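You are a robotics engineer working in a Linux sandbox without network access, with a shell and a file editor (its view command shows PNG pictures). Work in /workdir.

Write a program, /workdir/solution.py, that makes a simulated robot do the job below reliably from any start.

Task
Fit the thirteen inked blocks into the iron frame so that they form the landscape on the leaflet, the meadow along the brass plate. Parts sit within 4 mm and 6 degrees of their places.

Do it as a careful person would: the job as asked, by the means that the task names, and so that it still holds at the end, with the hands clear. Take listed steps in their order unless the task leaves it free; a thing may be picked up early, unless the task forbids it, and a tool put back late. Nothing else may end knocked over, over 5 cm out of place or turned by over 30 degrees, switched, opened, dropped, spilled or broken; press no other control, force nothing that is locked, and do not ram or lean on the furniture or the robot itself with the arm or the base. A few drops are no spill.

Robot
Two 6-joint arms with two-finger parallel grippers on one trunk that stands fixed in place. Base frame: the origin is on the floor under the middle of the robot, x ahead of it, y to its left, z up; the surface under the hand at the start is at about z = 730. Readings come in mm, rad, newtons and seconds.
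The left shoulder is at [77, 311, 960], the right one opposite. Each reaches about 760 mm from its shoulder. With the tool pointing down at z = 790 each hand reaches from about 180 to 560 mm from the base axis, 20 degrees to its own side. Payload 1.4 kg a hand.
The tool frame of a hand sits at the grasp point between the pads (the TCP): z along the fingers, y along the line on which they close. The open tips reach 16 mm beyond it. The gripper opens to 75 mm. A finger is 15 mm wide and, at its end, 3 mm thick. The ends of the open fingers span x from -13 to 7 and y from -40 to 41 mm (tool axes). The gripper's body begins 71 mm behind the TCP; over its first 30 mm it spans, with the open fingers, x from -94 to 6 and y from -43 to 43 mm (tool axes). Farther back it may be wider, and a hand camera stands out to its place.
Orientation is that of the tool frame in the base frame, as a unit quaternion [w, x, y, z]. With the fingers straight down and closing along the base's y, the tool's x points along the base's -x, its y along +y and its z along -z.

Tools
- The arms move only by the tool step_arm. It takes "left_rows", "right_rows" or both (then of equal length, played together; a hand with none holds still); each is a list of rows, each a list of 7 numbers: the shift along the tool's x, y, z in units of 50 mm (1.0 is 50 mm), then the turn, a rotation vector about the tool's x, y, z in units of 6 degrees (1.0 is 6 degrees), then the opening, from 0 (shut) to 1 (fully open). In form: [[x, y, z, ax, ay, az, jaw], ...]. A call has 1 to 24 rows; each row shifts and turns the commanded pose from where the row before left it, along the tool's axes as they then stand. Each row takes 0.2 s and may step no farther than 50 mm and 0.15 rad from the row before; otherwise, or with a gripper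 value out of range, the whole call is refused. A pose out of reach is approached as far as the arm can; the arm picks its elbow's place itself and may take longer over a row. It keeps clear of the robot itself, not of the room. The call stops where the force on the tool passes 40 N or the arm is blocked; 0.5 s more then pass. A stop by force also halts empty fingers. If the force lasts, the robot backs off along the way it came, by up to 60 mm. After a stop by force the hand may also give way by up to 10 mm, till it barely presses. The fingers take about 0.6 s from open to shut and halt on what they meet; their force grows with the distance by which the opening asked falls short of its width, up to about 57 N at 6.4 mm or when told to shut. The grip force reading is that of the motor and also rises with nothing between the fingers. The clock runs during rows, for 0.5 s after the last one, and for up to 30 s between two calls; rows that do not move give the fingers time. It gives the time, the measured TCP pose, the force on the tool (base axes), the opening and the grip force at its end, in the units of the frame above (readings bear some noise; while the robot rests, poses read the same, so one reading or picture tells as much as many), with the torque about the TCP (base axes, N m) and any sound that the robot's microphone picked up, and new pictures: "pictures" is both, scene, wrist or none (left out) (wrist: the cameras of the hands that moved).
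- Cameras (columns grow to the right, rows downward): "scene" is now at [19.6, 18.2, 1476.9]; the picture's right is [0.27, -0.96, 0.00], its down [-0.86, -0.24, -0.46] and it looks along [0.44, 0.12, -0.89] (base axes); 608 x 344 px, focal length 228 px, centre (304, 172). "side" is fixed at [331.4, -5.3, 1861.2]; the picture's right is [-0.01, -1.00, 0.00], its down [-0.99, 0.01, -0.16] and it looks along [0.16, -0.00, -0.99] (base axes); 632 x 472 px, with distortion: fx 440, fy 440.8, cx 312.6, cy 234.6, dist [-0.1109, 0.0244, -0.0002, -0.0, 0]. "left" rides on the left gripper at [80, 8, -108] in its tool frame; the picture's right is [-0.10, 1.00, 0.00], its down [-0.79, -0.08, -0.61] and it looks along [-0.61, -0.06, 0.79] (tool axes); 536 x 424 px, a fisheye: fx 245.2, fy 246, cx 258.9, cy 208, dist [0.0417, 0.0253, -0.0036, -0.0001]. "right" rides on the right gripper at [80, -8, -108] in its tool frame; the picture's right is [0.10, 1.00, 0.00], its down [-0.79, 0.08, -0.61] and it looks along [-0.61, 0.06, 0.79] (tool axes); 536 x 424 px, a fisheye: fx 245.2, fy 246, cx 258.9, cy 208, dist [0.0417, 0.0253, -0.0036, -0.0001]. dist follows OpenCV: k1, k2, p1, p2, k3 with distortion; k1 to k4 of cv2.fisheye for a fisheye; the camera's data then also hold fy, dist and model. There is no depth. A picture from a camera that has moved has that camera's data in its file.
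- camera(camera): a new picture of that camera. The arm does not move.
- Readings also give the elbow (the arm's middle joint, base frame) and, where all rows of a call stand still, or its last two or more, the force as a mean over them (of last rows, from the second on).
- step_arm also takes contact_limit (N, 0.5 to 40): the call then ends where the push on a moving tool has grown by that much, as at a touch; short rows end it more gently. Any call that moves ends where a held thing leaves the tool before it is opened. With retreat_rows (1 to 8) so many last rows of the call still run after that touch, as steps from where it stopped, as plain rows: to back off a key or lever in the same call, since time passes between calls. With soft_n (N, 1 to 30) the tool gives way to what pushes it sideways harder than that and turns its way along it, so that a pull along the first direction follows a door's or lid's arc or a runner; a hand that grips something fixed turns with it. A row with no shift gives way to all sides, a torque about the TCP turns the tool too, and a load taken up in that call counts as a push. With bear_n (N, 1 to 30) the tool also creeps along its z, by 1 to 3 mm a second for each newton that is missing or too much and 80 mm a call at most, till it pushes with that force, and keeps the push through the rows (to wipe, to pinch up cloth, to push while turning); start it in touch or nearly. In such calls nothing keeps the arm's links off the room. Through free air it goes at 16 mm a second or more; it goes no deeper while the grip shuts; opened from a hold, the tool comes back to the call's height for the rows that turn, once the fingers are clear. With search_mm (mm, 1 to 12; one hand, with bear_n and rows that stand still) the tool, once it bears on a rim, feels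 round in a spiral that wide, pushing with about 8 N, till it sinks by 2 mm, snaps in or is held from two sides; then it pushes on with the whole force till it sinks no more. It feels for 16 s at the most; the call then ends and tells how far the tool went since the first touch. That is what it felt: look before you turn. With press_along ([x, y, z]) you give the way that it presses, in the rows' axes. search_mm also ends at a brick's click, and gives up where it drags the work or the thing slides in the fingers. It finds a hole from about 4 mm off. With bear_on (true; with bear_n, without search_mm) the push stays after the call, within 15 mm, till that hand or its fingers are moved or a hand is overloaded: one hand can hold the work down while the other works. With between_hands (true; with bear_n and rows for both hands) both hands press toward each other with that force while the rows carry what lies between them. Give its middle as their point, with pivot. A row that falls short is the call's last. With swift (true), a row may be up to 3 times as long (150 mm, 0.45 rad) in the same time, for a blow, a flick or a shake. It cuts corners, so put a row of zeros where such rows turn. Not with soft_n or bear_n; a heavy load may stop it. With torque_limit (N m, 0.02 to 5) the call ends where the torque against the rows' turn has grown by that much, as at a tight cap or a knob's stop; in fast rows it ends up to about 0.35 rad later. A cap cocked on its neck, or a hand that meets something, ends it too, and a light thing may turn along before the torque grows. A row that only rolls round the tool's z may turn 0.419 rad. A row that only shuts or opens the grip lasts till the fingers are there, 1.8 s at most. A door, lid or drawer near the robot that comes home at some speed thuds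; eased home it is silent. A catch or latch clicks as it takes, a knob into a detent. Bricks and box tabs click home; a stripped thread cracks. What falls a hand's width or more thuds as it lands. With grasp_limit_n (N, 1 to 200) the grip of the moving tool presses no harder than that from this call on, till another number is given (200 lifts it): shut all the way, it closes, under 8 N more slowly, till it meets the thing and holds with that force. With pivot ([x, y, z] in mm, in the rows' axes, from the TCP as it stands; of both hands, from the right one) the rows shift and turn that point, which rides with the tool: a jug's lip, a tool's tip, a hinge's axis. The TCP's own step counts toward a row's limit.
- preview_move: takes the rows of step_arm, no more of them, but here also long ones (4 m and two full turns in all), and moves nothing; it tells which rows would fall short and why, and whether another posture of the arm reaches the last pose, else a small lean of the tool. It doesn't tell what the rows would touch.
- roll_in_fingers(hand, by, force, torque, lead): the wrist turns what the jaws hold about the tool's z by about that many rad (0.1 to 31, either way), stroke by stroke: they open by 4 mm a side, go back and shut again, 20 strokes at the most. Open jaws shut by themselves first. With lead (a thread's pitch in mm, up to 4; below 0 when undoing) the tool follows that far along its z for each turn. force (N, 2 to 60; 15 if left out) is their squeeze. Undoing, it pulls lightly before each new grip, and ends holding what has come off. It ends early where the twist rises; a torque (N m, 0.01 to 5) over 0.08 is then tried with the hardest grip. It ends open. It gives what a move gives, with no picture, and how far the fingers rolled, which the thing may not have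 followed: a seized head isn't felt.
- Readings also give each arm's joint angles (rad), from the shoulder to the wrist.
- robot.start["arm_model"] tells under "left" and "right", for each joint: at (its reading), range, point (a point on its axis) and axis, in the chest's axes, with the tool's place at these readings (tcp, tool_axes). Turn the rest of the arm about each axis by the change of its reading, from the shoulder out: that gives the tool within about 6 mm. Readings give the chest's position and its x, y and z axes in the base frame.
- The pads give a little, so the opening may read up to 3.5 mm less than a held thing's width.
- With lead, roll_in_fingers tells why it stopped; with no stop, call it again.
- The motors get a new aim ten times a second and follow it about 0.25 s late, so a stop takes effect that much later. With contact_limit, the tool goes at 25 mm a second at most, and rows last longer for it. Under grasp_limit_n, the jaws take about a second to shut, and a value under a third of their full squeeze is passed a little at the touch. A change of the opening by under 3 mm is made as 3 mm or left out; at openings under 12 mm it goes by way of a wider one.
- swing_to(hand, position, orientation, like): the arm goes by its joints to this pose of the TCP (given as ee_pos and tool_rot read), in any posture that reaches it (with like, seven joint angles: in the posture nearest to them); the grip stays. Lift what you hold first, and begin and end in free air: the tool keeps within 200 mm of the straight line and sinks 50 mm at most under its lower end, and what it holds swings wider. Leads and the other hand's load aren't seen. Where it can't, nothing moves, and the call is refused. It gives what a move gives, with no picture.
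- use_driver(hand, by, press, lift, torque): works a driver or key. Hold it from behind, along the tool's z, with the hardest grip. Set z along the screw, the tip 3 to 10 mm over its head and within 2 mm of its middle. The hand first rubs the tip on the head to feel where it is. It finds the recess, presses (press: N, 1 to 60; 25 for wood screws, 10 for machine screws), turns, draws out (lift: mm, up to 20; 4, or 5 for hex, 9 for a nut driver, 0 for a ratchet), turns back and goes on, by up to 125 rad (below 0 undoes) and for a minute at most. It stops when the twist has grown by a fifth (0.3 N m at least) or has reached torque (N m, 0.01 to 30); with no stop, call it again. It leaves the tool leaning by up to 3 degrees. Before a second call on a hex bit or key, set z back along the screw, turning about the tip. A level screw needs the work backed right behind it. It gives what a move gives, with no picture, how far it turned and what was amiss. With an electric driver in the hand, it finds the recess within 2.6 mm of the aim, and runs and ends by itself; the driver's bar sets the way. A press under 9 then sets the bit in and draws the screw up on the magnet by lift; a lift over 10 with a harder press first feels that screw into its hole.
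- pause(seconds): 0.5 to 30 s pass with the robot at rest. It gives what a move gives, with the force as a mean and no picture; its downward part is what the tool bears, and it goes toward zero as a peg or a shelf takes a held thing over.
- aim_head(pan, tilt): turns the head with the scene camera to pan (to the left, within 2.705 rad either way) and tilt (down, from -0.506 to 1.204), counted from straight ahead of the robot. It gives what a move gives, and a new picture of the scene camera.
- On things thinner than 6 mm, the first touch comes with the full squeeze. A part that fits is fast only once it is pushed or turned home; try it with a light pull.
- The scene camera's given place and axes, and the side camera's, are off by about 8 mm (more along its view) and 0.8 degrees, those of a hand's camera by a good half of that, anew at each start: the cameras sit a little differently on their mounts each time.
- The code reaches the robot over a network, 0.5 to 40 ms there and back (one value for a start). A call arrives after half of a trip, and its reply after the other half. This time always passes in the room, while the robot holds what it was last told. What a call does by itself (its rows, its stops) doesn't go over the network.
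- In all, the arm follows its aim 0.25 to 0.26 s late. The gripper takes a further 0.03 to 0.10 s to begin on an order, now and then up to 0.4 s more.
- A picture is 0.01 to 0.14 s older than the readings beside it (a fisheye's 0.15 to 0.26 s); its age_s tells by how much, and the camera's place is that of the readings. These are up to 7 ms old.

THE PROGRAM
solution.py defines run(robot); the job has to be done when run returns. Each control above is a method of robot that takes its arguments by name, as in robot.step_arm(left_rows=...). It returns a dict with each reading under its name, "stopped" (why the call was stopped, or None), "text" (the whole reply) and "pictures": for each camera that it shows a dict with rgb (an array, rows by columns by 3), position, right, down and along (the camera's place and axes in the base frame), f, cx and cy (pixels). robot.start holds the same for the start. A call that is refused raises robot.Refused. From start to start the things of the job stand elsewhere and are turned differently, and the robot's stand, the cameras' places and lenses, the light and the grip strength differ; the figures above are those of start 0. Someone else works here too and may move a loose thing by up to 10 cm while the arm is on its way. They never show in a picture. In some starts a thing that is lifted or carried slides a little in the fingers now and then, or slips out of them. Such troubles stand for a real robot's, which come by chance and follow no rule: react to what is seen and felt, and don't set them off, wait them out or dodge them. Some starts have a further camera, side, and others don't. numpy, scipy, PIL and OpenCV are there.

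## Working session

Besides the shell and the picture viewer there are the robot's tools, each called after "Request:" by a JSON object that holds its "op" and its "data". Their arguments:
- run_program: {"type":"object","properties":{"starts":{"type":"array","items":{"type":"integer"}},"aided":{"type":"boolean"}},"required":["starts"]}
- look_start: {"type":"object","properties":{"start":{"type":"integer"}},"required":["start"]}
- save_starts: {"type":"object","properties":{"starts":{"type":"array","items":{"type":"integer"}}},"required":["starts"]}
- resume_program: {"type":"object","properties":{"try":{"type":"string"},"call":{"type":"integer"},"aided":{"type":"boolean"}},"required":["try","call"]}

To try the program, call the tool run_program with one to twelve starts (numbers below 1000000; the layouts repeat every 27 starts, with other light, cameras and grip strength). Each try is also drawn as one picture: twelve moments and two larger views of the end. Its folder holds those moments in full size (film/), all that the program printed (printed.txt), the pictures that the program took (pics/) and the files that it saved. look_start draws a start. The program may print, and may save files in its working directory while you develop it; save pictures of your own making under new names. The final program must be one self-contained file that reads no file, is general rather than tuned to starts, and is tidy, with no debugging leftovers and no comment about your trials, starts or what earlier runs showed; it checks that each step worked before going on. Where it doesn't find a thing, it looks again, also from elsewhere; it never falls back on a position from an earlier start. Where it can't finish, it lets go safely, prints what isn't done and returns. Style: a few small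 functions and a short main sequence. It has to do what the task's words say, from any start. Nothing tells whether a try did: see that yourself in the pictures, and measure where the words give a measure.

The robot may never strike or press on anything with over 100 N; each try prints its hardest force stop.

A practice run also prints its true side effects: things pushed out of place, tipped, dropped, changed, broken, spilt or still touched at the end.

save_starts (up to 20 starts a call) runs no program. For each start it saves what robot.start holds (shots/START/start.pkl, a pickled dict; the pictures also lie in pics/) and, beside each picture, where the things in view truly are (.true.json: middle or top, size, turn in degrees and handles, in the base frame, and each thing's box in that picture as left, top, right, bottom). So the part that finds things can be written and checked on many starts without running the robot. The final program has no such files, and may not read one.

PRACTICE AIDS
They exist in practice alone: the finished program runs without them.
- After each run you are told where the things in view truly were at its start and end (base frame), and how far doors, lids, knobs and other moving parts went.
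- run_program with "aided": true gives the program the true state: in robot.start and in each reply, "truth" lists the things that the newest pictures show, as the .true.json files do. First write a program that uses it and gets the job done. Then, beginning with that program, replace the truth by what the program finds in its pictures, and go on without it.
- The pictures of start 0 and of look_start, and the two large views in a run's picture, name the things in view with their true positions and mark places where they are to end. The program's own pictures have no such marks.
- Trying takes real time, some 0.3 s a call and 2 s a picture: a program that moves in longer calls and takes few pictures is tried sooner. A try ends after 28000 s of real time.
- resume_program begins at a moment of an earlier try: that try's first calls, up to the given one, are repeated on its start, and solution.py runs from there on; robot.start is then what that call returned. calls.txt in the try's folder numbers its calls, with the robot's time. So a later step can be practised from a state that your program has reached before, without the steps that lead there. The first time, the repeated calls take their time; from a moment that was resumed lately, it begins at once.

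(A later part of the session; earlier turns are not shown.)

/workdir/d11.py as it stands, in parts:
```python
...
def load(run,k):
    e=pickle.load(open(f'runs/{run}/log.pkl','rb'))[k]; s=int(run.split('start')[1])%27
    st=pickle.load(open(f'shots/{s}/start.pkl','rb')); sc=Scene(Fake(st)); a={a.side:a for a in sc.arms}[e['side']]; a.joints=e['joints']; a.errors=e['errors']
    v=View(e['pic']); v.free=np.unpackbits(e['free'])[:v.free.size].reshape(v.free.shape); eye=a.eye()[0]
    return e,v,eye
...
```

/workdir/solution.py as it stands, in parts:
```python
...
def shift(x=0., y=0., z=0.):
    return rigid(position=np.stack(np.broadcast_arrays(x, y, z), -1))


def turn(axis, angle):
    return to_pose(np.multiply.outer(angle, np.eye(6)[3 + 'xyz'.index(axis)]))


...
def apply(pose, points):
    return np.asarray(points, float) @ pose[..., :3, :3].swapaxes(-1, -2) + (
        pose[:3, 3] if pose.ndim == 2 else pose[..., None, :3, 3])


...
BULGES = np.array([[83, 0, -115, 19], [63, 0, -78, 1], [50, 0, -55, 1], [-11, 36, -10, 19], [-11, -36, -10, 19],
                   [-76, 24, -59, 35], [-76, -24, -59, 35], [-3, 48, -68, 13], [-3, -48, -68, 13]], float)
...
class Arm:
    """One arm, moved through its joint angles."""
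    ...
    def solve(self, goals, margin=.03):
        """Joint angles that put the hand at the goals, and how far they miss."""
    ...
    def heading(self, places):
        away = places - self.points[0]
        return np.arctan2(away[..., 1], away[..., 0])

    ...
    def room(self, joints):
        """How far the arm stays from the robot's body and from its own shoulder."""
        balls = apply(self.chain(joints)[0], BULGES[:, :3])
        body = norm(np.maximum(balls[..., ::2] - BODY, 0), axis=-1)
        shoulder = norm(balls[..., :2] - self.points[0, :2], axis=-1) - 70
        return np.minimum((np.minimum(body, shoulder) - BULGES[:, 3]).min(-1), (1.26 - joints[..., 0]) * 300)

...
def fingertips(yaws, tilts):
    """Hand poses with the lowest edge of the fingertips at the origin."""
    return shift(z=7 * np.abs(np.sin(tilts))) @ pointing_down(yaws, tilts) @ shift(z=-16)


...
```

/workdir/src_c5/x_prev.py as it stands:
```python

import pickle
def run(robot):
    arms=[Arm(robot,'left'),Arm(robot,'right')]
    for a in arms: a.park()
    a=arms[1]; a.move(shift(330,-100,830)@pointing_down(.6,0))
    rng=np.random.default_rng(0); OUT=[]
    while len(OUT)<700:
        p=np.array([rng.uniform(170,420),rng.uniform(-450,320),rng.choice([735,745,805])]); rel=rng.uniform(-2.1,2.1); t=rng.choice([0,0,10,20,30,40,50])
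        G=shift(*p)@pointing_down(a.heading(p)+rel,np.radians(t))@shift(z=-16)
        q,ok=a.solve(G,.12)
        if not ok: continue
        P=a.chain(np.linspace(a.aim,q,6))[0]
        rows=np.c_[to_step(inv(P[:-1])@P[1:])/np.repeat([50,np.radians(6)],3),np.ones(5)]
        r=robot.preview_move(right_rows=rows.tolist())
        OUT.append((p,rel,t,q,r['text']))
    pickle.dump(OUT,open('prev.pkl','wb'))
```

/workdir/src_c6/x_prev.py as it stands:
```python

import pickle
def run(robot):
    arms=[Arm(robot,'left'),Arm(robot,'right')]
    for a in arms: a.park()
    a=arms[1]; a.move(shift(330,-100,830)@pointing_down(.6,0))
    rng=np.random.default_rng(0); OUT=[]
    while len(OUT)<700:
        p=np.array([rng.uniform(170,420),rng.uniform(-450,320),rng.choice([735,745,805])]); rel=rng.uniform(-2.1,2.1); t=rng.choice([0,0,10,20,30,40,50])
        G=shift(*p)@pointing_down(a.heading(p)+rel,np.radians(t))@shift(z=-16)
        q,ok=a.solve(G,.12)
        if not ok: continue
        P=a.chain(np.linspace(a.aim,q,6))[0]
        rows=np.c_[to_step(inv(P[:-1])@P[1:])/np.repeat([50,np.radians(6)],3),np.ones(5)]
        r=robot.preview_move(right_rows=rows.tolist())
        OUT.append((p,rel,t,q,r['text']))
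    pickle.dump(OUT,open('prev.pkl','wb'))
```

Request:
{"op": "run_program", "data": {"starts": [214,215,216,27010,54018,81019,108015,135014,162022,189011,216001,243005]}}

```text
start 214: the program ran to its end; ended at 882 s after 625 calls; force stops 0; side effects: none; picture: runs/028_start214/film.png
truly, at the start (base frame, mm): iron frame middle [403.0, 47.0, 746.0], turned -1.0 degrees; meadow block middle [290.0, -270.0, 741.0], turned -119.0 degrees; mountain block middle [422.0, -168.0, 749.0], turned -94.0 degrees; sky block middle [633.0, -92.0, 749.0], turned 85.0 degrees; meadow block middle [528.0, -256.0, 749.0], turned 6.0 degrees; mountain block middle [321.0, 192.0, 741.0], turned -110.0 degrees; sky block middle [693.0, -284.0, 749.0], turned 117.0 degrees; meadow block middle [417.0, -289.0, 749.0], turned 62.0 degrees; mountain block middle [624.0, 345.0, 749.0], turned 123.0 degrees; sky block middle [575.0, -383.0, 749.0], turned 150.0 degrees; meadow block middle [422.0, 344.0, 749.0], turned -178.0 degrees; mountain block middle [528.0, 256.0, 749.0], turned -95.0 degrees; sun block middle [422.0, 256.0, 749.0], turned -85.0 degrees; sky block middle [644.0, 99.0, 749.0], turned 16.0 degrees; yellow t-shirt middle [531.0, 497.0, 763.0], its own corners (two of the hem, then the upper outer ends) [[578.0, 480.0, 731.0], [513.0, 485.0, 731.0], [446.0, 480.0, 731.0], [595.0, 535.0, 731.0]], the middle of its top edge [488.0, 494.0, 770.0], 18% lying open; gray project board middle [540.0, 0.0, 734.0], turned -90.0 degrees
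truly, at the end (base frame, mm): iron frame middle [404.0, 46.0, 746.0], turned -1.0 degrees; meadow block middle [334.0, -3.0, 754.0], turned -1.0 degrees; mountain block middle [334.0, 49.0, 754.0], turned -1.0 degrees; sky block middle [335.0, 90.0, 754.0], turned 0.0 degrees; meadow block middle [379.0, -3.0, 754.0], turned -1.0 degrees; mountain block middle [379.0, 47.0, 754.0], turned -1.0 degrees; sky block middle [381.0, 84.0, 754.0], turned -1.0 degrees; meadow block middle [423.0, -6.0, 754.0], turned -1.0 degrees; mountain block middle [424.0, 38.0, 754.0], turned -1.0 degrees; sky block middle [424.0, 85.0, 754.0], turned -1.0 degrees; meadow block middle [469.0, -7.0, 754.0], turned -1.0 degrees; mountain block middle [469.0, 35.0, 754.0], turned -1.0 degrees; sun block middle [469.0, 65.0, 754.0], turned -1.0 degrees; sky block middle [470.0, 103.0, 754.0], turned -1.0 degrees; yellow t-shirt middle [531.0, 497.0, 763.0], its own corners (two of the hem, then the upper outer ends) [[578.0, 480.0, 731.0], [513.0, 485.0, 731.0], [446.0, 480.0, 731.0], [595.0, 535.0, 731.0]], the middle of its top edge [488.0, 494.0, 770.0], 18% lying open
Setback: the meadow block 4 has moved.
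Setback: the fingers do not get round the sky block 4.
Setback: the sky block 3 does not lie flat in its place.
All thirteen blocks lie in the frame.

start 215: the program ran to its end; ended at 772 s after 571 calls; force stops 0; side effects: none; picture: runs/028_start215/film.png
truly, at the start (base frame, mm): iron frame middle [450.0, 44.0, 746.0], turned -92.0 degrees; meadow block middle [382.0, -332.0, 749.0], turned 72.0 degrees; mountain block middle [395.0, -122.0, 749.0], turned -96.0 degrees; sky block middle [615.0, -63.0, 749.0], turned -94.0 degrees; meadow block middle [589.0, -195.0, 749.0], turned 40.0 degrees; mountain block middle [406.0, 214.0, 749.0], turned -94.0 degrees; sky block middle [647.0, -308.0, 749.0], turned 99.0 degrees; meadow block middle [323.0, -233.0, 746.0], turned 151.0 degrees; mountain block middle [537.0, 402.0, 749.0], turned 63.0 degrees; sky block middle [534.0, -319.0, 749.0], turned -170.0 degrees; meadow block middle [373.0, 394.0, 749.0], turned 177.0 degrees; mountain block middle [618.0, 271.0, 749.0], turned 131.0 degrees; sun block middle [409.0, 302.0, 749.0], turned -87.0 degrees; sky block middle [528.0, -106.0, 749.0], turned 85.0 degrees; yellow t-shirt middle [531.0, 547.0, 763.0], its own corners (two of the hem, then the upper outer ends) [[578.0, 530.0, 731.0], [513.0, 535.0, 731.0], [446.0, 530.0, 731.0], [595.0, 585.0, 731.0]], the middle of its top edge [488.0, 544.0, 770.0], 18% lying open; gray project board middle [518.0, 42.0, 734.0], turned -92.0 degrees
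truly, at the end (base frame, mm): iron frame middle [450.0, 44.0, 746.0], turned -92.0 degrees; meadow block middle [403.0, 114.0, 754.0], turned -92.0 degrees; mountain block middle [454.0, 112.0, 754.0], turned -92.0 degrees; sky block middle [495.0, 111.0, 754.0], turned -92.0 degrees; meadow block middle [401.0, 69.0, 754.0], turned -92.0 degrees; mountain block middle [451.0, 67.0, 754.0], turned -92.0 degrees; sky block middle [489.0, 66.0, 754.0], turned -92.0 degrees; meadow block middle [397.0, 25.0, 754.0], turned -92.0 degrees; mountain block middle [441.0, 24.0, 754.0], turned -92.0 degrees; sky block middle [488.0, 22.0, 754.0], turned -92.0 degrees; meadow block middle [395.0, -20.0, 754.0], turned -92.0 degrees; mountain block middle [437.0, -21.0, 754.0], turned -92.0 degrees; sun block middle [467.0, -23.0, 754.0], turned -92.0 degrees; sky block middle [505.0, -24.0, 754.0], turned -92.0 degrees; yellow t-shirt middle [531.0, 547.0, 763.0], its own corners (two of the hem, then the upper outer ends) [[578.0, 530.0, 731.0], [513.0, 535.0, 731.0], [446.0, 530.0, 731.0], [595.0, 585.0, 731.0]], the middle of its top edge [488.0, 544.0, 770.0], 18% lying open
All thirteen blocks lie in the frame.

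start 216: the program ran to its end; ended at 850 s after 592 calls; force stops 0; side effects: none; picture: runs/028_start216/film.png
truly, at the start (base frame, mm): iron frame middle [460.0, 50.0, 746.0], turned -11.0 degrees; meadow block middle [471.0, -322.0, 749.0], turned -137.0 degrees; mountain block middle [472.0, -118.0, 749.0], turned -94.0 degrees; sky block middle [682.0, 136.0, 749.0], turned -34.0 degrees; meadow block middle [615.0, -167.0, 749.0], turned 31.0 degrees; mountain block middle [472.0, 218.0, 749.0], turned -92.0 degrees; sky block middle [697.0, -278.0, 749.0], turned 27.0 degrees; meadow block middle [524.0, -218.0, 749.0], turned 179.0 degrees; mountain block middle [578.0, 394.0, 749.0], turned -95.0 degrees; sky block middle [563.0, -331.0, 749.0], turned 50.0 degrees; meadow block middle [472.0, 394.0, 749.0], turned -178.0 degrees; mountain block middle [653.0, 311.0, 749.0], turned 36.0 degrees; sun block middle [472.0, 306.0, 749.0], turned -85.0 degrees; sky block middle [659.0, -48.0, 749.0], turned -31.0 degrees; yellow t-shirt middle [581.0, 547.0, 763.0], its own corners (two of the hem, then the upper outer ends) [[628.0, 530.0, 731.0], [563.0, 535.0, 731.0], [496.0, 530.0, 731.0], [645.0, 585.0, 731.0]], the middle of its top edge [538.0, 544.0, 770.0], 18% lying open; gray project board middle [590.0, 50.0, 734.0], turned -90.0 degrees
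truly, at the end (base frame, mm): iron frame middle [460.0, 49.0, 746.0], turned -11.0 degrees; meadow block middle [384.0, 13.0, 754.0], turned -11.0 degrees; mountain block middle [393.0, 64.0, 754.0], turned -11.0 degrees; sky block middle [400.0, 103.0, 754.0], turned -11.0 degrees; meadow block middle [428.0, 5.0, 754.0], turned -11.0 degrees; mountain block middle [438.0, 53.0, 754.0], turned -11.0 degrees; sky block middle [445.0, 91.0, 754.0], turned -11.0 degrees; meadow block middle [471.0, -6.0, 754.0], turned -11.0 degrees; mountain block middle [479.0, 37.0, 754.0], turned -11.0 degrees; sky block middle [487.0, 83.0, 754.0], turned -11.0 degrees; meadow block middle [515.0, -15.0, 754.0], turned -11.0 degrees; mountain block middle [523.0, 26.0, 754.0], turned -11.0 degrees; sun block middle [528.0, 56.0, 754.0], turned -11.0 degrees; sky block middle [535.0, 93.0, 754.0], turned -11.0 degrees; yellow t-shirt middle [581.0, 547.0, 763.0], its own corners (two of the hem, then the upper outer ends) [[628.0, 530.0, 731.0], [563.0, 535.0, 731.0], [496.0, 530.0, 731.0], [645.0, 585.0, 731.0]], the middle of its top edge [538.0, 544.0, 770.0], 18% lying open
All thirteen blocks lie in the frame.

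start 27010: the program ran to its end; ended at 840 s after 612 calls; force stops 0; side effects: none; picture: runs/028_start27010/film.png
truly, at the start (base frame, mm): iron frame middle [472.0, 0.0, 746.0], turned -90.0 degrees; meadow block middle [292.0, -244.0, 741.0], turned -93.0 degrees; mountain block middle [422.0, -168.0, 749.0], turned -94.0 degrees; sky block middle [609.0, 164.0, 749.0], turned 137.0 degrees; meadow block middle [652.0, -360.0, 749.0], turned 95.0 degrees; mountain block middle [422.0, 168.0, 749.0], turned -92.0 degrees; sky block middle [569.0, -256.0, 749.0], turned 96.0 degrees; meadow block middle [317.0, -358.0, 741.0], turned 54.0 degrees; mountain block middle [528.0, 344.0, 749.0], turned -95.0 degrees; sky block middle [531.0, -380.0, 749.0], turned -41.0 degrees; meadow block middle [277.0, 332.0, 741.0], turned -174.0 degrees; mountain block middle [528.0, 256.0, 749.0], turned -95.0 degrees; sun block middle [422.0, 256.0, 749.0], turned -85.0 degrees; sky block middle [605.0, 53.0, 749.0], turned -139.0 degrees; gray project board middle [540.0, 0.0, 734.0], turned -90.0 degrees
truly, at the end (base frame, mm): iron frame middle [472.0, -1.0, 746.0], turned -90.0 degrees; meadow block middle [422.0, 68.0, 754.0], turned -90.0 degrees; mountain block middle [474.0, 68.0, 754.0], turned -90.0 degrees; sky block middle [515.0, 69.0, 754.0], turned -89.0 degrees; meadow block middle [422.0, 23.0, 754.0], turned -90.0 degrees; mountain block middle [472.0, 23.0, 754.0], turned -90.0 degrees; sky block middle [510.0, 22.0, 754.0], turned -90.0 degrees; meadow block middle [419.0, -21.0, 754.0], turned -90.0 degrees; mountain block middle [464.0, -21.0, 754.0], turned -90.0 degrees; sky block middle [511.0, -21.0, 754.0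], turned -90.0 degrees; meadow block middle [419.0, -66.0, 754.0], turned -90.0 degrees; mountain block middle [461.0, -66.0, 754.0], turned -90.0 degrees; sun block middle [491.0, -66.0, 754.0], turned -90.0 degrees; sky block middle [529.0, -66.0, 754.0], turned -90.0 degrees; yellow t-shirt middle [531.0, 497.0, 763.0], its own corners (two of the hem, then the upper outer ends) [[578.0, 480.0, 731.0], [513.0, 485.0, 731.0], [446.0, 480.0, 731.0], [595.0, 535.0, 731.0]], the middle of its top edge [488.0, 494.0, 770.0], 18% lying open
Setback: the meadow block 1 is not where it was.
All thirteen blocks lie in the frame.

start 54018: the program ran to its end; ended at 786 s after 548 calls; force stops 0; side effects: none; picture: runs/028_start54018/film.png
truly, at the start (base frame, mm): iron frame middle [425.0, 106.0, 746.0], turned 170.0 degrees; meadow block middle [494.0, -250.0, 749.0], turned -39.0 degrees; mountain block middle [298.0, -62.0, 741.0], turned 77.0 degrees; sky block middle [528.0, 268.0, 749.0], turned -92.0 degrees; meadow block middle [528.0, -156.0, 749.0], turned 6.0 degrees; mountain block middle [232.0, 231.0, 741.0], turned 136.0 degrees; sky block middle [713.0, -204.0, 747.0], turned -167.0 degrees; meadow block middle [422.0, -156.0, 749.0], turned -4.0 degrees; mountain block middle [539.0, 461.0, 749.0], turned -80.0 degrees; sky block middle [602.0, -262.0, 749.0], turned 110.0 degrees; meadow block middle [265.0, 388.0, 741.0], turned 171.0 degrees; mountain block middle [528.0, 356.0, 749.0], turned -95.0 degrees; sun block middle [422.0, 356.0, 749.0], turned -85.0 degrees; sky block middle [649.0, -6.0, 749.0], turned 130.0 degrees; gray project board middle [540.0, 100.0, 734.0], turned -90.0 degrees
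truly, at the end (base frame, mm): iron frame middle [425.0, 106.0, 746.0], turned 170.0 degrees; meadow block middle [501.0, 143.0, 754.0], turned 170.0 degrees; mountain block middle [493.0, 93.0, 754.0], turned 170.0 degrees; sky block middle [485.0, 52.0, 754.0], turned 170.0 degrees; meadow block middle [457.0, 151.0, 754.0], turned 170.0 degrees; mountain block middle [448.0, 103.0, 754.0], turned 170.0 degrees; sky block middle [441.0, 65.0, 754.0], turned 170.0 degrees; meadow block middle [414.0, 162.0, 754.0], turned 170.0 degrees; mountain block middle [406.0, 118.0, 754.0], turned 170.0 degrees; sky block middle [398.0, 72.0, 754.0], turned 170.0 degrees; meadow block middle [369.0, 169.0, 754.0], turned 170.0 degrees; mountain block middle [362.0, 129.0, 754.0], turned 170.0 degrees; sun block middle [357.0, 99.0, 754.0], turned 170.0 degrees; sky block middle [350.0, 61.0, 754.0], turned 170.0 degrees; yellow t-shirt middle [531.0, 597.0, 763.0], its own corners (two of the hem, then the upper outer ends) [[578.0, 580.0, 731.0], [513.0, 585.0, 731.0], [446.0, 580.0, 731.0], [595.0, 635.0, 731.0]], the middle of its top edge [488.0, 594.0, 770.0], 18% lying open
Setback: the left arm stopped: stopped in row 6 (left hand): the held thing left the tool; the commanded pose is now the measured one.
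Setback: the meadow block 1 is not where it was.
Setback: the left arm stopped: stopped in row 5 (left hand): the held thing left the tool; the commanded pose is now the measured one.
Setback: the left arm stopped: stopped in row 1 (left hand): the held thing left the tool; the commanded pose is now the measured one.
All thirteen blocks lie in the frame.

start 81019: the program ran to its end; ended at 881 s after 619 calls; force stops 0; side effects: none; picture: runs/028_start81019/film.png
truly, at the start (base frame, mm): iron frame middle [522.0, 50.0, 746.0], turned -90.0 degrees; meadow block middle [299.0, -207.0, 741.0], turned -99.0 degrees; mountain block middle [472.0, -118.0, 749.0], turned -94.0 degrees; sky block middle [697.0, 268.0, 749.0], turned 86.0 degrees; meadow block middle [645.0, -191.0, 749.0], turned 92.0 degrees; mountain block middle [349.0, 181.0, 741.0], turned -2.0 degrees; sky block middle [724.0, -278.0, 749.0], turned -117.0 degrees; meadow block middle [478.0, -242.0, 749.0], turned -39.0 degrees; mountain block middle [681.0, 357.0, 749.0], turned 80.0 degrees; sky block middle [579.0, -338.0, 747.0], turned -72.0 degrees; meadow block middle [427.0, 404.0, 749.0], turned -136.0 degrees; mountain block middle [578.0, 306.0, 749.0], turned -95.0 degrees; sun block middle [472.0, 306.0, 749.0], turned -85.0 degrees; sky block middle [578.0, -118.0, 749.0], turned 178.0 degrees; gray project board middle [590.0, 50.0, 734.0], turned -90.0 degrees
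truly, at the end (base frame, mm): iron frame middle [522.0, 49.0, 746.0], turned -90.0 degrees; meadow block middle [472.0, 118.0, 754.0], turned -90.0 degrees; mountain block middle [523.0, 119.0, 754.0], turned -90.0 degrees; sky block middle [566.0, 118.0, 754.0], turned -90.0 degrees; meadow block middle [472.0, 73.0, 754.0], turned -90.0 degrees; mountain block middle [522.0, 73.0, 754.0], turned -90.0 degrees; sky block middle [560.0, 72.0, 754.0], turned -90.0 degrees; meadow block middle [469.0, 29.0, 754.0], turned -90.0 degrees; mountain block middle [513.0, 29.0, 754.0], turned -90.0 degrees; sky block middle [560.0, 29.0, 754.0], turned -90.0 degrees; meadow block middle [469.0, -16.0, 754.0], turned -90.0 degrees; mountain block middle [511.0, -16.0, 754.0], turned -90.0 degrees; sun block middle [541.0, -16.0, 754.0], turned -90.0 degrees; sky block middle [579.0, -16.0, 754.0], turned -90.0 degrees; yellow t-shirt middle [581.0, 547.0, 763.0], its own corners (two of the hem, then the upper outer ends) [[628.0, 530.0, 731.0], [563.0, 535.0, 731.0], [496.0, 530.0, 731.0], [645.0, 585.0, 731.0]], the middle of its top edge [538.0, 544.0, 770.0], 18% lying open
Setback: the meadow block 3 is not where it was.
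All thirteen blocks lie in the frame.

start 108015: the program ran to its end; ended at 879 s after 606 calls; force stops 0; side effects: none; picture: runs/028_start108015/film.png
truly, at the start (base frame, mm): iron frame middle [421.0, -3.0, 746.0], turned 179.0 degrees; meadow block middle [311.0, -214.0, 741.0], turned 1.0 degrees; mountain block middle [472.0, -168.0, 749.0], turned -94.0 degrees; sky block middle [635.0, -86.0, 749.0], turned -104.0 degrees; meadow block middle [579.0, -222.0, 749.0], turned 71.0 degrees; mountain block middle [361.0, 223.0, 741.0], turned 18.0 degrees; sky block middle [691.0, -374.0, 749.0], turned 71.0 degrees; meadow block middle [320.0, -296.0, 741.0], turned 113.0 degrees; mountain block middle [578.0, 344.0, 749.0], turned -95.0 degrees; sky block middle [578.0, -359.0, 749.0], turned -23.0 degrees; meadow block middle [332.0, 362.0, 741.0], turned 95.0 degrees; mountain block middle [578.0, 256.0, 749.0], turned -95.0 degrees; sun block middle [472.0, 256.0, 749.0], turned -85.0 degrees; sky block middle [699.0, -205.0, 749.0], turned 106.0 degrees; gray project board middle [590.0, 0.0, 734.0], turned -90.0 degrees
truly, at the end (base frame, mm): iron frame middle [420.0, -2.0, 746.0], turned 180.0 degrees; meadow block middle [488.0, 47.0, 759.0], turned 180.0 degrees; mountain block middle [488.0, -4.0, 759.0], turned 180.0 degrees; sky block middle [491.0, -43.0, 759.0], turned 180.0 degrees; meadow block middle [443.0, 47.0, 755.0], turned 180.0 degrees; mountain block middle [443.0, -2.0, 755.0], turned 180.0 degrees; sky block middle [442.0, -40.0, 755.0], turned 180.0 degrees; meadow block middle [399.0, 50.0, 752.0], turned 180.0 degrees; mountain block middle [399.0, 6.0, 752.0], turned 180.0 degrees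; sky block middle [399.0, -41.0, 752.0], turned 180.0 degrees; meadow block middle [354.0, 50.0, 749.0], turned 180.0 degrees; mountain block middle [354.0, 9.0, 749.0], turned 180.0 degrees; sun block middle [354.0, -22.0, 749.0], turned 180.0 degrees; sky block middle [354.0, -59.0, 749.0], turned 180.0 degrees; yellow t-shirt middle [581.0, 497.0, 763.0], its own corners (two of the hem, then the upper outer ends) [[628.0, 480.0, 731.0], [563.0, 485.0, 731.0], [496.0, 480.0, 731.0], [645.0, 535.0, 731.0]], the middle of its top edge [538.0, 494.0, 770.0], 18% lying open
All thirteen blocks lie in the frame.

start 135014: the program ran to its end; ended at 2808 s after 1143 calls; force stops 0; side effects: none; picture: runs/028_start135014/film.png
truly, at the start (base frame, mm): iron frame middle [472.0, 0.0, 746.0], turned -90.0 degrees; meadow block middle [302.0, -222.0, 741.0], turned -123.0 degrees; mountain block middle [422.0, -168.0, 749.0], turned -94.0 degrees; sky block middle [564.0, 162.0, 749.0], turned 19.0 degrees; meadow block middle [540.0, -268.0, 749.0], turned 119.0 degrees; mountain block middle [266.0, 145.0, 741.0], turned -153.0 degrees; sky block middle [639.0, -312.0, 749.0], turned -112.0 degrees; meadow block middle [218.0, -255.0, 741.0], turned 19.0 degrees; mountain block middle [528.0, 344.0, 749.0], turned -95.0 degrees; sky block middle [545.0, -372.0, 749.0], turned 103.0 degrees; meadow block middle [422.0, 344.0, 749.0], turned -178.0 degrees; mountain block middle [528.0, 256.0, 749.0], turned -95.0 degrees; sun block middle [422.0, 256.0, 749.0], turned -85.0 degrees; sky block middle [646.0, -53.0, 749.0], turned -162.0 degrees; gray project board middle [540.0, 0.0, 734.0], turned -90.0 degrees
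truly, at the end (base frame, mm): iron frame middle [472.0, 0.0, 746.0], turned -90.0 degrees; meadow block middle [302.0, -222.0, 741.0], turned -123.0 degrees; mountain block middle [422.0, -168.0, 749.0], turned -94.0 degrees; sky block middle [564.0, 162.0, 749.0], turned 19.0 degrees; meadow block middle [540.0, -268.0, 749.0], turned 119.0 degrees; mountain block middle [266.0, 145.0, 741.0], turned -153.0 degrees; sky block middle [639.0, -312.0, 749.0], turned -112.0 degrees; meadow block middle [161.0, -300.0, 741.0], turned 22.0 degrees; mountain block middle [528.0, 344.0, 749.0], turned -95.0 degrees; sky block middle [545.0, -372.0, 749.0], turned 103.0 degrees; meadow block middle [420.0, -65.0, 754.0], turned -89.0 degrees; mountain block middle [528.0, 256.0, 749.0], turned -95.0 degrees; sun block middle [422.0, 256.0, 749.0], turned -85.0 degrees; sky block middle [646.0, -53.0, 749.0], turned -162.0 degrees; yellow t-shirt middle [531.0, 497.0, 762.0], its own corners (two of the hem, then the upper outer ends) [[578.0, 480.0, 731.0], [513.0, 485.0, 731.0], [446.0, 480.0, 731.0], [595.0, 535.0, 731.0]], the middle of its top edge [486.0, 496.0, 767.0], 18% lying open
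Setback: the meadow block 3 is not where it was.
Setback: the meadow block 3 is nowhere to be seen.
Setback: the meadow block 3 is nowhere to be seen.
Setback: the meadow block 3 is not where it was.
Setback: the meadow block 3 is nowhere to be seen.
Setback: the meadow block 3 is nowhere to be seen.
Setback: the meadow block 3 is nowhere to be seen.
Setback: the meadow block 3 is nowhere to be seen.
Setback: the meadow block 3 has moved.
Setback: the meadow block 3 is out of reach.
Setback: the meadow block 3 is out of reach.
Setback: the meadow block 3 is out of reach.
Not fitted: meadow block 3, meadow block 2, meadow block 1, mountain block 4, mountain block 3, mountain block 2, mountain block 1, sun block 4, sky block 4, sky block 3, sky block 2, sky block 1.

start 162022: the program ran to its end; ended at 807 s after 546 calls; force stops 0; side effects: none; picture: runs/028_start162022/film.png
truly, at the start (base frame, mm): iron frame middle [405.0, 51.0, 746.0], turned 169.0 degrees; meadow block middle [202.0, -220.0, 741.0], turned -160.0 degrees; mountain block middle [382.0, -139.0, 749.0], turned -64.0 degrees; sky block middle [651.0, 91.0, 749.0], turned 145.0 degrees; meadow block middle [528.0, -206.0, 749.0], turned 6.0 degrees; mountain block middle [422.0, 218.0, 749.0], turned -92.0 degrees; sky block middle [707.0, -245.0, 749.0], turned 69.0 degrees; meadow block middle [418.0, -293.0, 749.0], turned 26.0 degrees; mountain block middle [542.0, 414.0, 749.0], turned 1.0 degrees; sky block middle [512.0, -309.0, 749.0], turned 137.0 degrees; meadow block middle [415.0, 381.0, 749.0], turned 26.0 degrees; mountain block middle [528.0, 306.0, 749.0], turned -95.0 degrees; sun block middle [217.0, 191.0, 741.0], turned -38.0 degrees; sky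 block middle [594.0, -10.0, 749.0], turned -79.0 degrees; yellow t-shirt middle [531.0, 547.0, 763.0], its own corners (two of the hem, then the upper outer ends) [[578.0, 530.0, 731.0], [513.0, 535.0, 731.0], [446.0, 530.0, 731.0], [595.0, 585.0, 731.0]], the middle of its top edge [488.0, 544.0, 770.0], 18% lying open; gray project board middle [540.0, 50.0, 734.0], turned -90.0 degrees
truly, at the end (base frame, mm): iron frame middle [405.0, 51.0, 746.0], turned 168.0 degrees; meadow block middle [482.0, 86.0, 754.0], turned 168.0 degrees; mountain block middle [472.0, 36.0, 754.0], turned 168.0 degrees; sky block middle [464.0, -4.0, 754.0], turned 169.0 degrees; meadow block middle [438.0, 95.0, 754.0], turned 168.0 degrees; mountain block middle [428.0, 47.0, 754.0], turned 168.0 degrees; sky block middle [420.0, 10.0, 754.0], turned 168.0 degrees; meadow block middle [395.0, 107.0, 754.0], turned 168.0 degrees; mountain block middle [386.0, 63.0, 754.0], turned 168.0 degrees; sky block middle [377.0, 18.0, 754.0], turned 168.0 degrees; meadow block middle [351.0, 116.0, 754.0], turned 168.0 degrees; mountain block middle [343.0, 75.0, 754.0], turned 168.0 degrees; sun block middle [336.0, 46.0, 754.0], turned 168.0 degrees; sky block middle [329.0, 9.0, 754.0], turned 168.0 degrees; yellow t-shirt middle [531.0, 547.0, 763.0], its own corners (two of the hem, then the upper outer ends) [[578.0, 530.0, 731.0], [513.0, 535.0, 731.0], [446.0, 530.0, 731.0], [595.0, 585.0, 731.0]], the middle of its top edge [488.0, 544.0, 770.0], 18% lying open
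Setback: the mountain block 1 sits badly in the fingers.
All thirteen blocks lie in the frame.

start 189011: the program ran to its end; ended at 877 s after 637 calls; force stops 0; side effects: none; picture: runs/028_start189011/film.png
truly, at the start (base frame, mm): iron frame middle [472.0, 100.0, 746.0], turned -90.0 degrees; meadow block middle [371.0, -284.0, 748.0], turned -33.0 degrees; mountain block middle [422.0, -68.0, 749.0], turned -94.0 degrees; sky block middle [650.0, 182.0, 749.0], turned 33.0 degrees; meadow block middle [648.0, -266.0, 749.0], turned 79.0 degrees; mountain block middle [254.0, 214.0, 741.0], turned 118.0 degrees; sky block middle [546.0, -158.0, 749.0], turned 133.0 degrees; meadow block middle [426.0, -197.0, 749.0], turned 51.0 degrees; mountain block middle [639.0, 377.0, 749.0], turned -74.0 degrees; sky block middle [565.0, -268.0, 749.0], turned -178.0 degrees; meadow block middle [204.0, 359.0, 741.0], turned -62.0 degrees; mountain block middle [528.0, 356.0, 749.0], turned -95.0 degrees; sun block middle [422.0, 356.0, 749.0], turned -85.0 degrees; sky block middle [654.0, 26.0, 749.0], turned -72.0 degrees; gray project board middle [540.0, 100.0, 734.0], turned -90.0 degrees
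truly, at the end (base frame, mm): iron frame middle [472.0, 99.0, 746.0], turned -90.0 degrees; meadow block middle [422.0, 168.0, 754.0], turned -90.0 degrees; mountain block middle [473.0, 169.0, 754.0], turned -90.0 degrees; sky block middle [515.0, 168.0, 754.0], turned -89.0 degrees; meadow block middle [422.0, 123.0, 754.0], turned -90.0 degrees; mountain block middle [472.0, 123.0, 754.0], turned -90.0 degrees; sky block middle [509.0, 122.0, 754.0], turned -90.0 degrees; meadow block middle [419.0, 79.0, 754.0], turned -90.0 degrees; mountain block middle [464.0, 79.0, 754.0], turned -90.0 degrees; sky block middle [510.0, 79.0, 754.0], turned -90.0 degrees; meadow block middle [419.0, 34.0, 754.0], turned -90.0 degrees; mountain block middle [461.0, 34.0, 754.0], turned -90.0 degrees; sun block middle [491.0, 34.0, 754.0], turned -90.0 degrees; sky block middle [529.0, 34.0, 754.0], turned -90.0 degrees; yellow t-shirt middle [531.0, 597.0, 763.0], its own corners (two of the hem, then the upper outer ends) [[578.0, 580.0, 731.0], [513.0, 585.0, 731.0], [446.0, 580.0, 731.0], [595.0, 635.0, 731.0]], the middle of its top edge [488.0, 594.0, 770.0], 18% lying open
All thirteen blocks lie in the frame.

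start 216001: the program ran to its end; ended at 723 s after 508 calls; force stops 0; side effects: none; picture: runs/028_start216001/film.png
truly, at the start (base frame, mm): iron frame middle [379.0, -3.0, 746.0], turned 86.0 degrees; meadow block middle [422.0, -391.0, 747.0], turned 119.0 degrees; mountain block middle [400.0, -207.0, 749.0], turned 128.0 degrees; sky block middle [629.0, 199.0, 749.0], turned 8.0 degrees; meadow block middle [528.0, -256.0, 749.0], turned 6.0 degrees; mountain block middle [422.0, 168.0, 749.0], turned -92.0 degrees; sky block middle [649.0, -325.0, 749.0], turned 153.0 degrees; meadow block middle [309.0, -308.0, 741.0], turned -154.0 degrees; mountain block middle [539.0, 357.0, 749.0], turned 20.0 degrees; sky block middle [528.0, -344.0, 749.0], turned -89.0 degrees; meadow block middle [422.0, 344.0, 749.0], turned -178.0 degrees; mountain block middle [528.0, 256.0, 749.0], turned -95.0 degrees; sun block middle [422.0, 256.0, 749.0], turned -85.0 degrees; sky block middle [558.0, 87.0, 749.0], turned 94.0 degrees; yellow t-shirt middle [531.0, 497.0, 763.0], its own corners (two of the hem, then the upper outer ends) [[578.0, 480.0, 731.0], [513.0, 485.0, 731.0], [446.0, 480.0, 731.0], [595.0, 535.0, 731.0]], the middle of its top edge [488.0, 494.0, 770.0], 18% lying open; gray project board middle [540.0, 0.0, 734.0], turned -90.0 degrees
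truly, at the end (base frame, mm): iron frame middle [379.0, -2.0, 746.0], turned 86.0 degrees; meadow block middle [423.0, -75.0, 754.0], turned 85.0 degrees; mountain block middle [372.0, -71.0, 754.0], turned 85.0 degrees; sky block middle [331.0, -70.0, 754.0], turned 85.0 degrees; meadow block middle [427.0, -29.0, 754.0], turned 85.0 degrees; mountain block middle [378.0, -26.0, 754.0], turned 85.0 degrees; sky block middle [339.0, -23.0, 754.0], turned 86.0 degrees; meadow block middle [433.0, 14.0, 754.0], turned 86.0 degrees; mountain block middle [389.0, 17.0, 754.0], turned 86.0 degrees; sky block middle [342.0, 21.0, 754.0], turned 86.0 degrees; meadow block middle [437.0, 59.0, 754.0], turned 86.0 degrees; mountain block middle [396.0, 62.0, 754.0], turned 86.0 degrees; sun block middle [365.0, 64.0, 754.0], turned 86.0 degrees; sky block middle [328.0, 67.0, 754.0], turned 86.0 degrees; yellow t-shirt middle [531.0, 497.0, 763.0], its own corners (two of the hem, then the upper outer ends) [[578.0, 480.0, 731.0], [513.0, 485.0, 731.0], [446.0, 480.0, 731.0], [595.0, 535.0, 731.0]], the middle of its top edge [488.0, 494.0, 770.0], 18% lying open
All thirteen blocks lie in the frame.

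start 243005: the program ran to its end; ended at 810 s after 559 calls; force stops 0; side effects: none; picture: runs/028_start243005/film.png
truly, at the start (base frame, mm): iron frame middle [392.0, 19.0, 746.0], turned 70.0 degrees; meadow block middle [278.0, -323.0, 741.0], turned -119.0 degrees; mountain block middle [317.0, -173.0, 741.0], turned 16.0 degrees; sky block middle [610.0, 119.0, 749.0], turned -70.0 degrees; meadow block middle [663.0, -242.0, 749.0], turned -65.0 degrees; mountain block middle [271.0, 239.0, 741.0], turned -91.0 degrees; sky block middle [682.0, -345.0, 749.0], turned -36.0 degrees; meadow block middle [422.0, -256.0, 749.0], turned -4.0 degrees; mountain block middle [643.0, 255.0, 749.0], turned -15.0 degrees; sky block middle [530.0, -264.0, 749.0], turned -141.0 degrees; meadow block middle [422.0, 344.0, 749.0], turned -178.0 degrees; mountain block middle [546.0, 320.0, 749.0], turned -126.0 degrees; sun block middle [422.0, 256.0, 749.0], turned -85.0 degrees; sky block middle [626.0, -57.0, 749.0], turned -69.0 degrees; gray project board middle [540.0, 0.0, 734.0], turned -90.0 degrees
truly, at the end (base frame, mm): iron frame middle [393.0, 19.0, 746.0], turned 70.0 degrees; meadow block middle [415.0, -63.0, 754.0], turned 70.0 degrees; mountain block middle [367.0, -44.0, 754.0], turned 70.0 degrees; sky block middle [329.0, -31.0, 754.0], turned 70.0 degrees; meadow block middle [431.0, -20.0, 754.0], turned 70.0 degrees; mountain block middle [385.0, -3.0, 754.0], turned 70.0 degrees; sky block middle [349.0, 11.0, 754.0], turned 70.0 degrees; meadow block middle [449.0, 20.0, 754.0], turned 70.0 degrees; mountain block middle [407.0, 36.0, 754.0], turned 70.0 degrees; sky block middle [364.0, 52.0, 754.0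], turned 70.0 degrees; meadow block middle [465.0, 63.0, 754.0], turned 70.0 degrees; mountain block middle [426.0, 77.0, 754.0], turned 70.0 degrees; sun block middle [397.0, 88.0, 754.0], turned 70.0 degrees; sky block middle [362.0, 101.0, 754.0], turned 70.0 degrees; yellow t-shirt middle [531.0, 497.0, 763.0], its own corners (two of the hem, then the upper outer ends) [[578.0, 480.0, 731.0], [513.0, 485.0, 731.0], [446.0, 480.0, 731.0], [595.0, 535.0, 731.0]], the middle of its top edge [488.0, 494.0, 770.0], 18% lying open
All thirteen blocks lie in the frame.
```

View /workdir/runs/028_start135014/film.png

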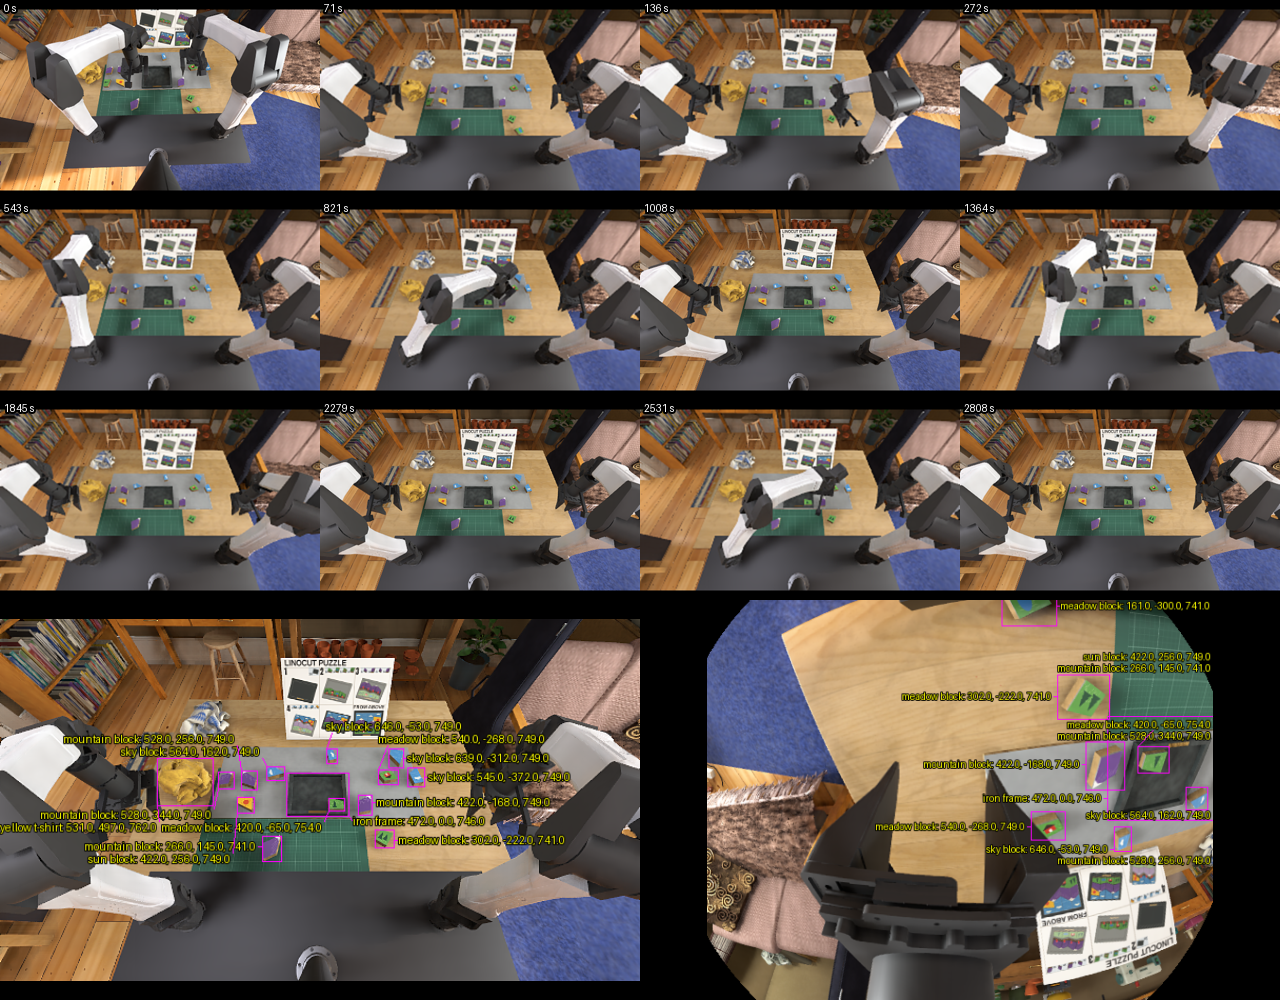

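```bash
cd /workdir && cp solution.py solution_v2.py && cp -r src src_v2 && ls runs/028_start135014/pics/*.png | sed 's/.*\///' | sort -n | head -60 | tr '\n' ' '; sed -n 75,130p runs/028_start135014/calls.txt | awk '{printf "%s:%s:%s ", $1,$2,$4}'
```

```text
000_left.png 000_right.png 000_scene.png 000_side.png 006_scene.png 008_left.png 010_left.png 013_left.png 015_left.png 017_left.png 020_left.png 022_left.png 027_right.png 030_right.png 032_right.png 035_right.png 037_right.png 040_right.png 042_right.png 044_right.png 050_left.png 052_left.png 055_left.png 060_right.png 063_right.png 065_right.png 072_left.png 074_left.png 076_left.png 082_left.png 084_left.png 091_left.png 095_left.png 101_right.png 103_right.png 108_right.png 111_right.png 113_right.png 116_right.png 118_right.png 122_scene.png 124_right.png 127_right.png 129_right.png 132_right.png 134_right.png 137_right.png 139_right.png 141_right.png 144_right.png 146_right.png 148_right.png 151_right.png 153_right.png 155_right.png 158_right.png 160_right.png 162_right.png 165_right.png 167_right.png 75:116.6:step_arm 76:118.2:step_arm 77:119.5:step_arm 78:119.6:camera 79:128.4:step_arm 80:129.1:step_arm 81:129.8:swing_to 82:132.4:step_arm 83:132.4:camera 84:134.1:step_arm 85:134.1:camera 86:135.6:step_arm 87:136.3:swing_to 88:138.1:step_arm 89:138.1:camera 90:143.1:step_arm 91:143.1:camera 92:149.0:step_arm 93:149.0:camera 94:154.5:step_arm 95:154.5:camera 96:158.2:step_arm 97:158.2:camera 98:165.5:step_arm 99:166.2:swing_to 100:167.2:aim_head 101:171.7:step_arm 102:171.7:camera 103:176.5:step_arm 104:176.5:camera 105:182.4:step_arm 106:182.4:camera 107:187.3:step_arm 108:187.3:camera 109:192.7:step_arm 110:192.7:camera 111:197.6:step_arm 112:197.7:camera 113:202.1:step_arm 114:202.1:camera 115:207.2:step_arm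 116:207.2:camera 117:211.5:step_arm 118:211.5:camera 119:218.3:step_arm 120:218.4:camera 121:220.5:step_arm 122:220.6:camera 123:225.7:step_arm 124:225.7:camera 125:232.4:step_arm 126:232.5:camera 127:237.5:step_arm 128:237.5:camera 129:243.9:step_arm 130:243.9:camera 
```

```bash
cd /workdir && python3 -c "
import cv2,numpy as np,json
t=[]
for n in '037 040 042 044 101 103 108 111'.split():
    f=f'runs/028_start135014/pics/{n}_right.png'; im=cv2.imread(f)[:300]; p=json.load(open(f[:-3]+'json')); print(n,p['position'],p['along'])
    cv2.putText(im,n,(5,20),0,.7,(0,0,255),2); t.append(cv2.resize(im,None,fx=.72,fy=.72,interpolation=cv2.INTER_AREA))
cv2.imwrite('v/m.png',np.vstack([np.hstack(t[:4]),np.hstack(t[4:])]))
"; cat x_prev.py src/x_prev.py 2>/dev/null | head -30
```

```text
037 [433.0, -249.3, 956.5] [0.7368, 0.1855, -0.6502]
040 [236.2, -236.9, 945.6] [0.5519, 0.3208, -0.7697]
042 [360.4, -180.4, 948.6] [0.5542, 0.3282, -0.7649]
044 [447.7, -127.0, 956.4] [0.8033, 0.4851, -0.3455]
101 [188.4, -272.5, 939.9] [0.3103, 0.1702, -0.9353]
103 [181.9, -272.6, 907.9] [0.312, 0.1695, -0.9348]
108 [196.9, -283.5, 970.1] [0.6034, 0.2467, -0.7584]
111 [200.0, -313.2, 970.6] [0.37, 0.5286, -0.7641]

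import pickle
def run(robot):
    arms=[Arm(robot,'left'),Arm(robot,'right')]
    for a in arms: a.park()
    OUT=[]
    for a in arms[::-1]:
        a.move(shift(300,200*a.sign,830)@pointing_down(0,0))
        rng=np.random.default_rng(len(OUT)); n=0
        while n<(1300 if a.sign<0 else 700):
            p=np.array([rng.uniform(180,320),a.sign*rng.uniform(-150,480),rng.choice([742,750,767,805])]); rel=rng.uniform(-3.1,3.1); t=rng.choice([-30,-20,-10,0,0,0,10,20,30,40,50])
            G=shift(*p)@pointing_down(a.heading(p)+rel,np.radians(t))@shift(z=-16)
            q,miss=a.solve(G,.1)
            if miss>.3 or not -5<a.room(q)<60: continue
            P=a.chain(np.linspace(a.aim,q,5))[0]
            rows=np.c_[to_step(inv(P[:-1])@P[1:])/np.repeat([50,np.radians(6)],3),np.ones(4)]
            r=robot.preview_move(**{a.side+'_rows':rows.tolist()})
            OUT.append((a.side,p,rel,t,q,r['text'])); n+=1
        a.park()
    pickle.dump(OUT,open('prev.pkl','wb'))
```

View /workdir/v/m.png

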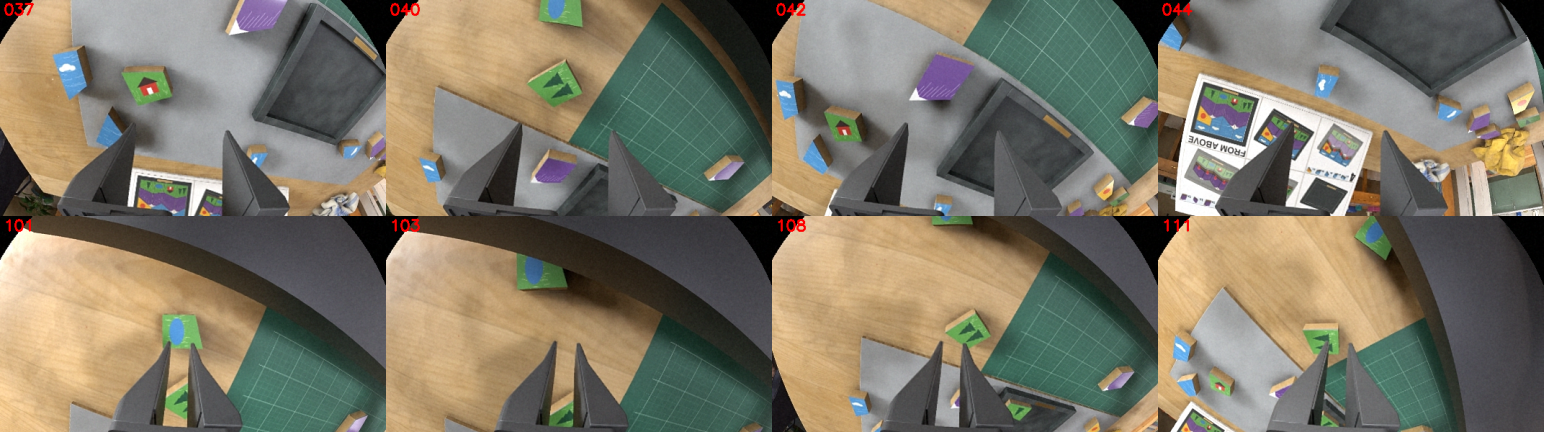

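```bash
cd /workdir && cat > near1.py <<'EOF'
import pickle,numpy as np,json
from solution import *
class R: start=pickle.load(open('shots/14/start.pkl','rb'))
arms=[Arm(R,'left'),Arm(R,'right')]
print(arms[1].limits.round(2).tolist())
rel,t,roll=(e.ravel() for e in np.meshgrid(np.arange(-3.1,3.1,.2),np.radians(np.arange(0,71,5)),np.arange(-3,3.1,.5)))
for a in arms:
  for p in [(161,-300),(175,-300),(185,-300),(175,-220),(161,-220),(140,-220),(175,-150),(175,-380),(161,-380),(175,0)]:
    p=np.array([*p,750.])
    G=shift(*p)@fingertips(a.heading(p)+rel,t)@turn('z',roll)
    q,miss=a.solve(G,.08); room=a.room(q); ok=miss<.3
    if ok.any():
        i=np.where(ok,room,-99).argmax()
        balls=apply(G[i],BULGES[:,:3])
        print(a.side,p[:2],ok.sum(),(ok&(room>4)).sum(),'best room %.0f rel %.1f tilt %.0f roll %.1f'%(room[i],rel[i],np.degrees(t[i]),roll[i]),q[i].round(2))
    else: print(a.side,p[:2],'no')
# the plate's edges
for n in '103','111','101':
    f=f'runs/028_start135014/pics/{n}_right.json'; print(n,json.load(open(f))['position'])
EOF
python3 near1.py; python3 -c "
import cv2,numpy as np
t=[cv2.imread(f'runs/028_start135014/pics/{n}_right.png')[:200] for n in ('103','111')]
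cv2.imwrite('v/m.png',cv2.resize(np.hstack(t),None,fx=1.45,fy=1.45,interpolation=cv2.INTER_CUBIC))"
```

```text
[[-2.58, 3.02], [-1.54, 2.06], [0.03, 3.05], [-1.54, 1.54], [0.03, 3.11], [-2.06, 2.06]]
left [ 161. -300.] 760 0 best room -5 rel -0.9 tilt 50 roll -2.0 [1.15 1.54 0.45 0.71 0.79 1.03]
left [ 175. -300.] 744 1 best room 4 rel -0.9 tilt 70 roll -2.0 [1.08 1.51 0.81 0.04 0.5  1.28]
left [ 185. -300.] 734 11 best room 13 rel -0.9 tilt 70 roll -1.5 [1.08 1.49 0.75 0.1  0.51 0.8 ]
left [ 175. -220.] 1542 8 best room 15 rel -1.1 tilt 70 roll -2.0 [1.01 1.4  0.96 0.45 0.37 0.78]
left [ 161. -220.] 1568 0 best room 1 rel -1.1 tilt 70 roll -2.0 [1.03 1.39 0.99 0.44 0.37 0.77]
left [ 140. -220.] 1622 0 best room -19 rel -2.3 tilt 5 roll 2.0 [1.32 1.31 0.59 1.3  1.51 1.88]
left [ 175. -150.] 2510 28 best room 14 rel -1.3 tilt 70 roll -2.0 [0.94 1.5  0.75 1.18 0.37 0.12]
left [ 175. -380.] 296 0 best room -8 rel -0.5 tilt 55 roll -2.0 [1.21 1.53 0.58 0.2  1.02 1.55]
left [ 161. -380.] 314 0 best room -15 rel -0.5 tilt 50 roll -2.0 [1.24 1.62 0.33 0.44 1.06 1.52]
left [175.   0.] 3272 58 best room 16 rel -1.3 tilt 70 roll -2.0 [ 0.68  1.14  1.63  0.97  0.43 -0.22]
right [ 161. -300.] 3164 0 best room 3 rel 2.9 tilt 70 roll 2.5 [-0.07  1.23  1.8   1.33  1.4  -0.58]
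right [ 175. -300.] 3317 108 best room 17 rel 2.9 tilt 70 roll 2.5 [-0.06  1.25  1.73  1.38  1.4  -0.58]
right [ 185. -300.] 3414 271 best room 27 rel 2.9 tilt 70 roll 2.5 [-0.06  1.26  1.68  1.42  1.4  -0.58]
right [ 175. -220.] 3493 112 best room 17 rel 2.3 tilt 70 roll 2.5 [ 0.21  1.25  1.71  1.37  1.16 -0.48]
right [ 161. -220.] 3445 0 best room 3 rel 2.7 tilt 70 roll -2.5 [0.32 1.25 1.72 1.39 1.48 0.67]
right [ 140. -220.] 3270 0 best room -18 rel 2.3 tilt 65 roll 3.0 [0.28 1.16 1.91 1.19 1.27 0.01]
right [ 175. -150.] 3499 98 best room 17 rel 2.3 tilt 60 roll -3.0 [0.49 1.17 1.66 1.33 1.21 0.36]
right [ 175. -380.] 3481 110 best room 17 rel -2.3 tilt 70 roll -2.5 [-0.21  1.25  1.71  1.37  1.98  0.48]
right [ 161. -380.] 3421 0 best room 3 rel -2.7 tilt 70 roll 2.5 [-0.32  1.25  1.72  1.39  1.66 -0.67]
right [175.   0.] 3275 58 best room 16 rel 1.3 tilt 70 roll 2.0 [ 0.68  1.14  1.64  0.97  0.43 -0.22]
103 [181.9, -272.6, 907.9]
111 [200.0, -313.2, 970.6]
101 [188.4, -272.5, 939.9]
```

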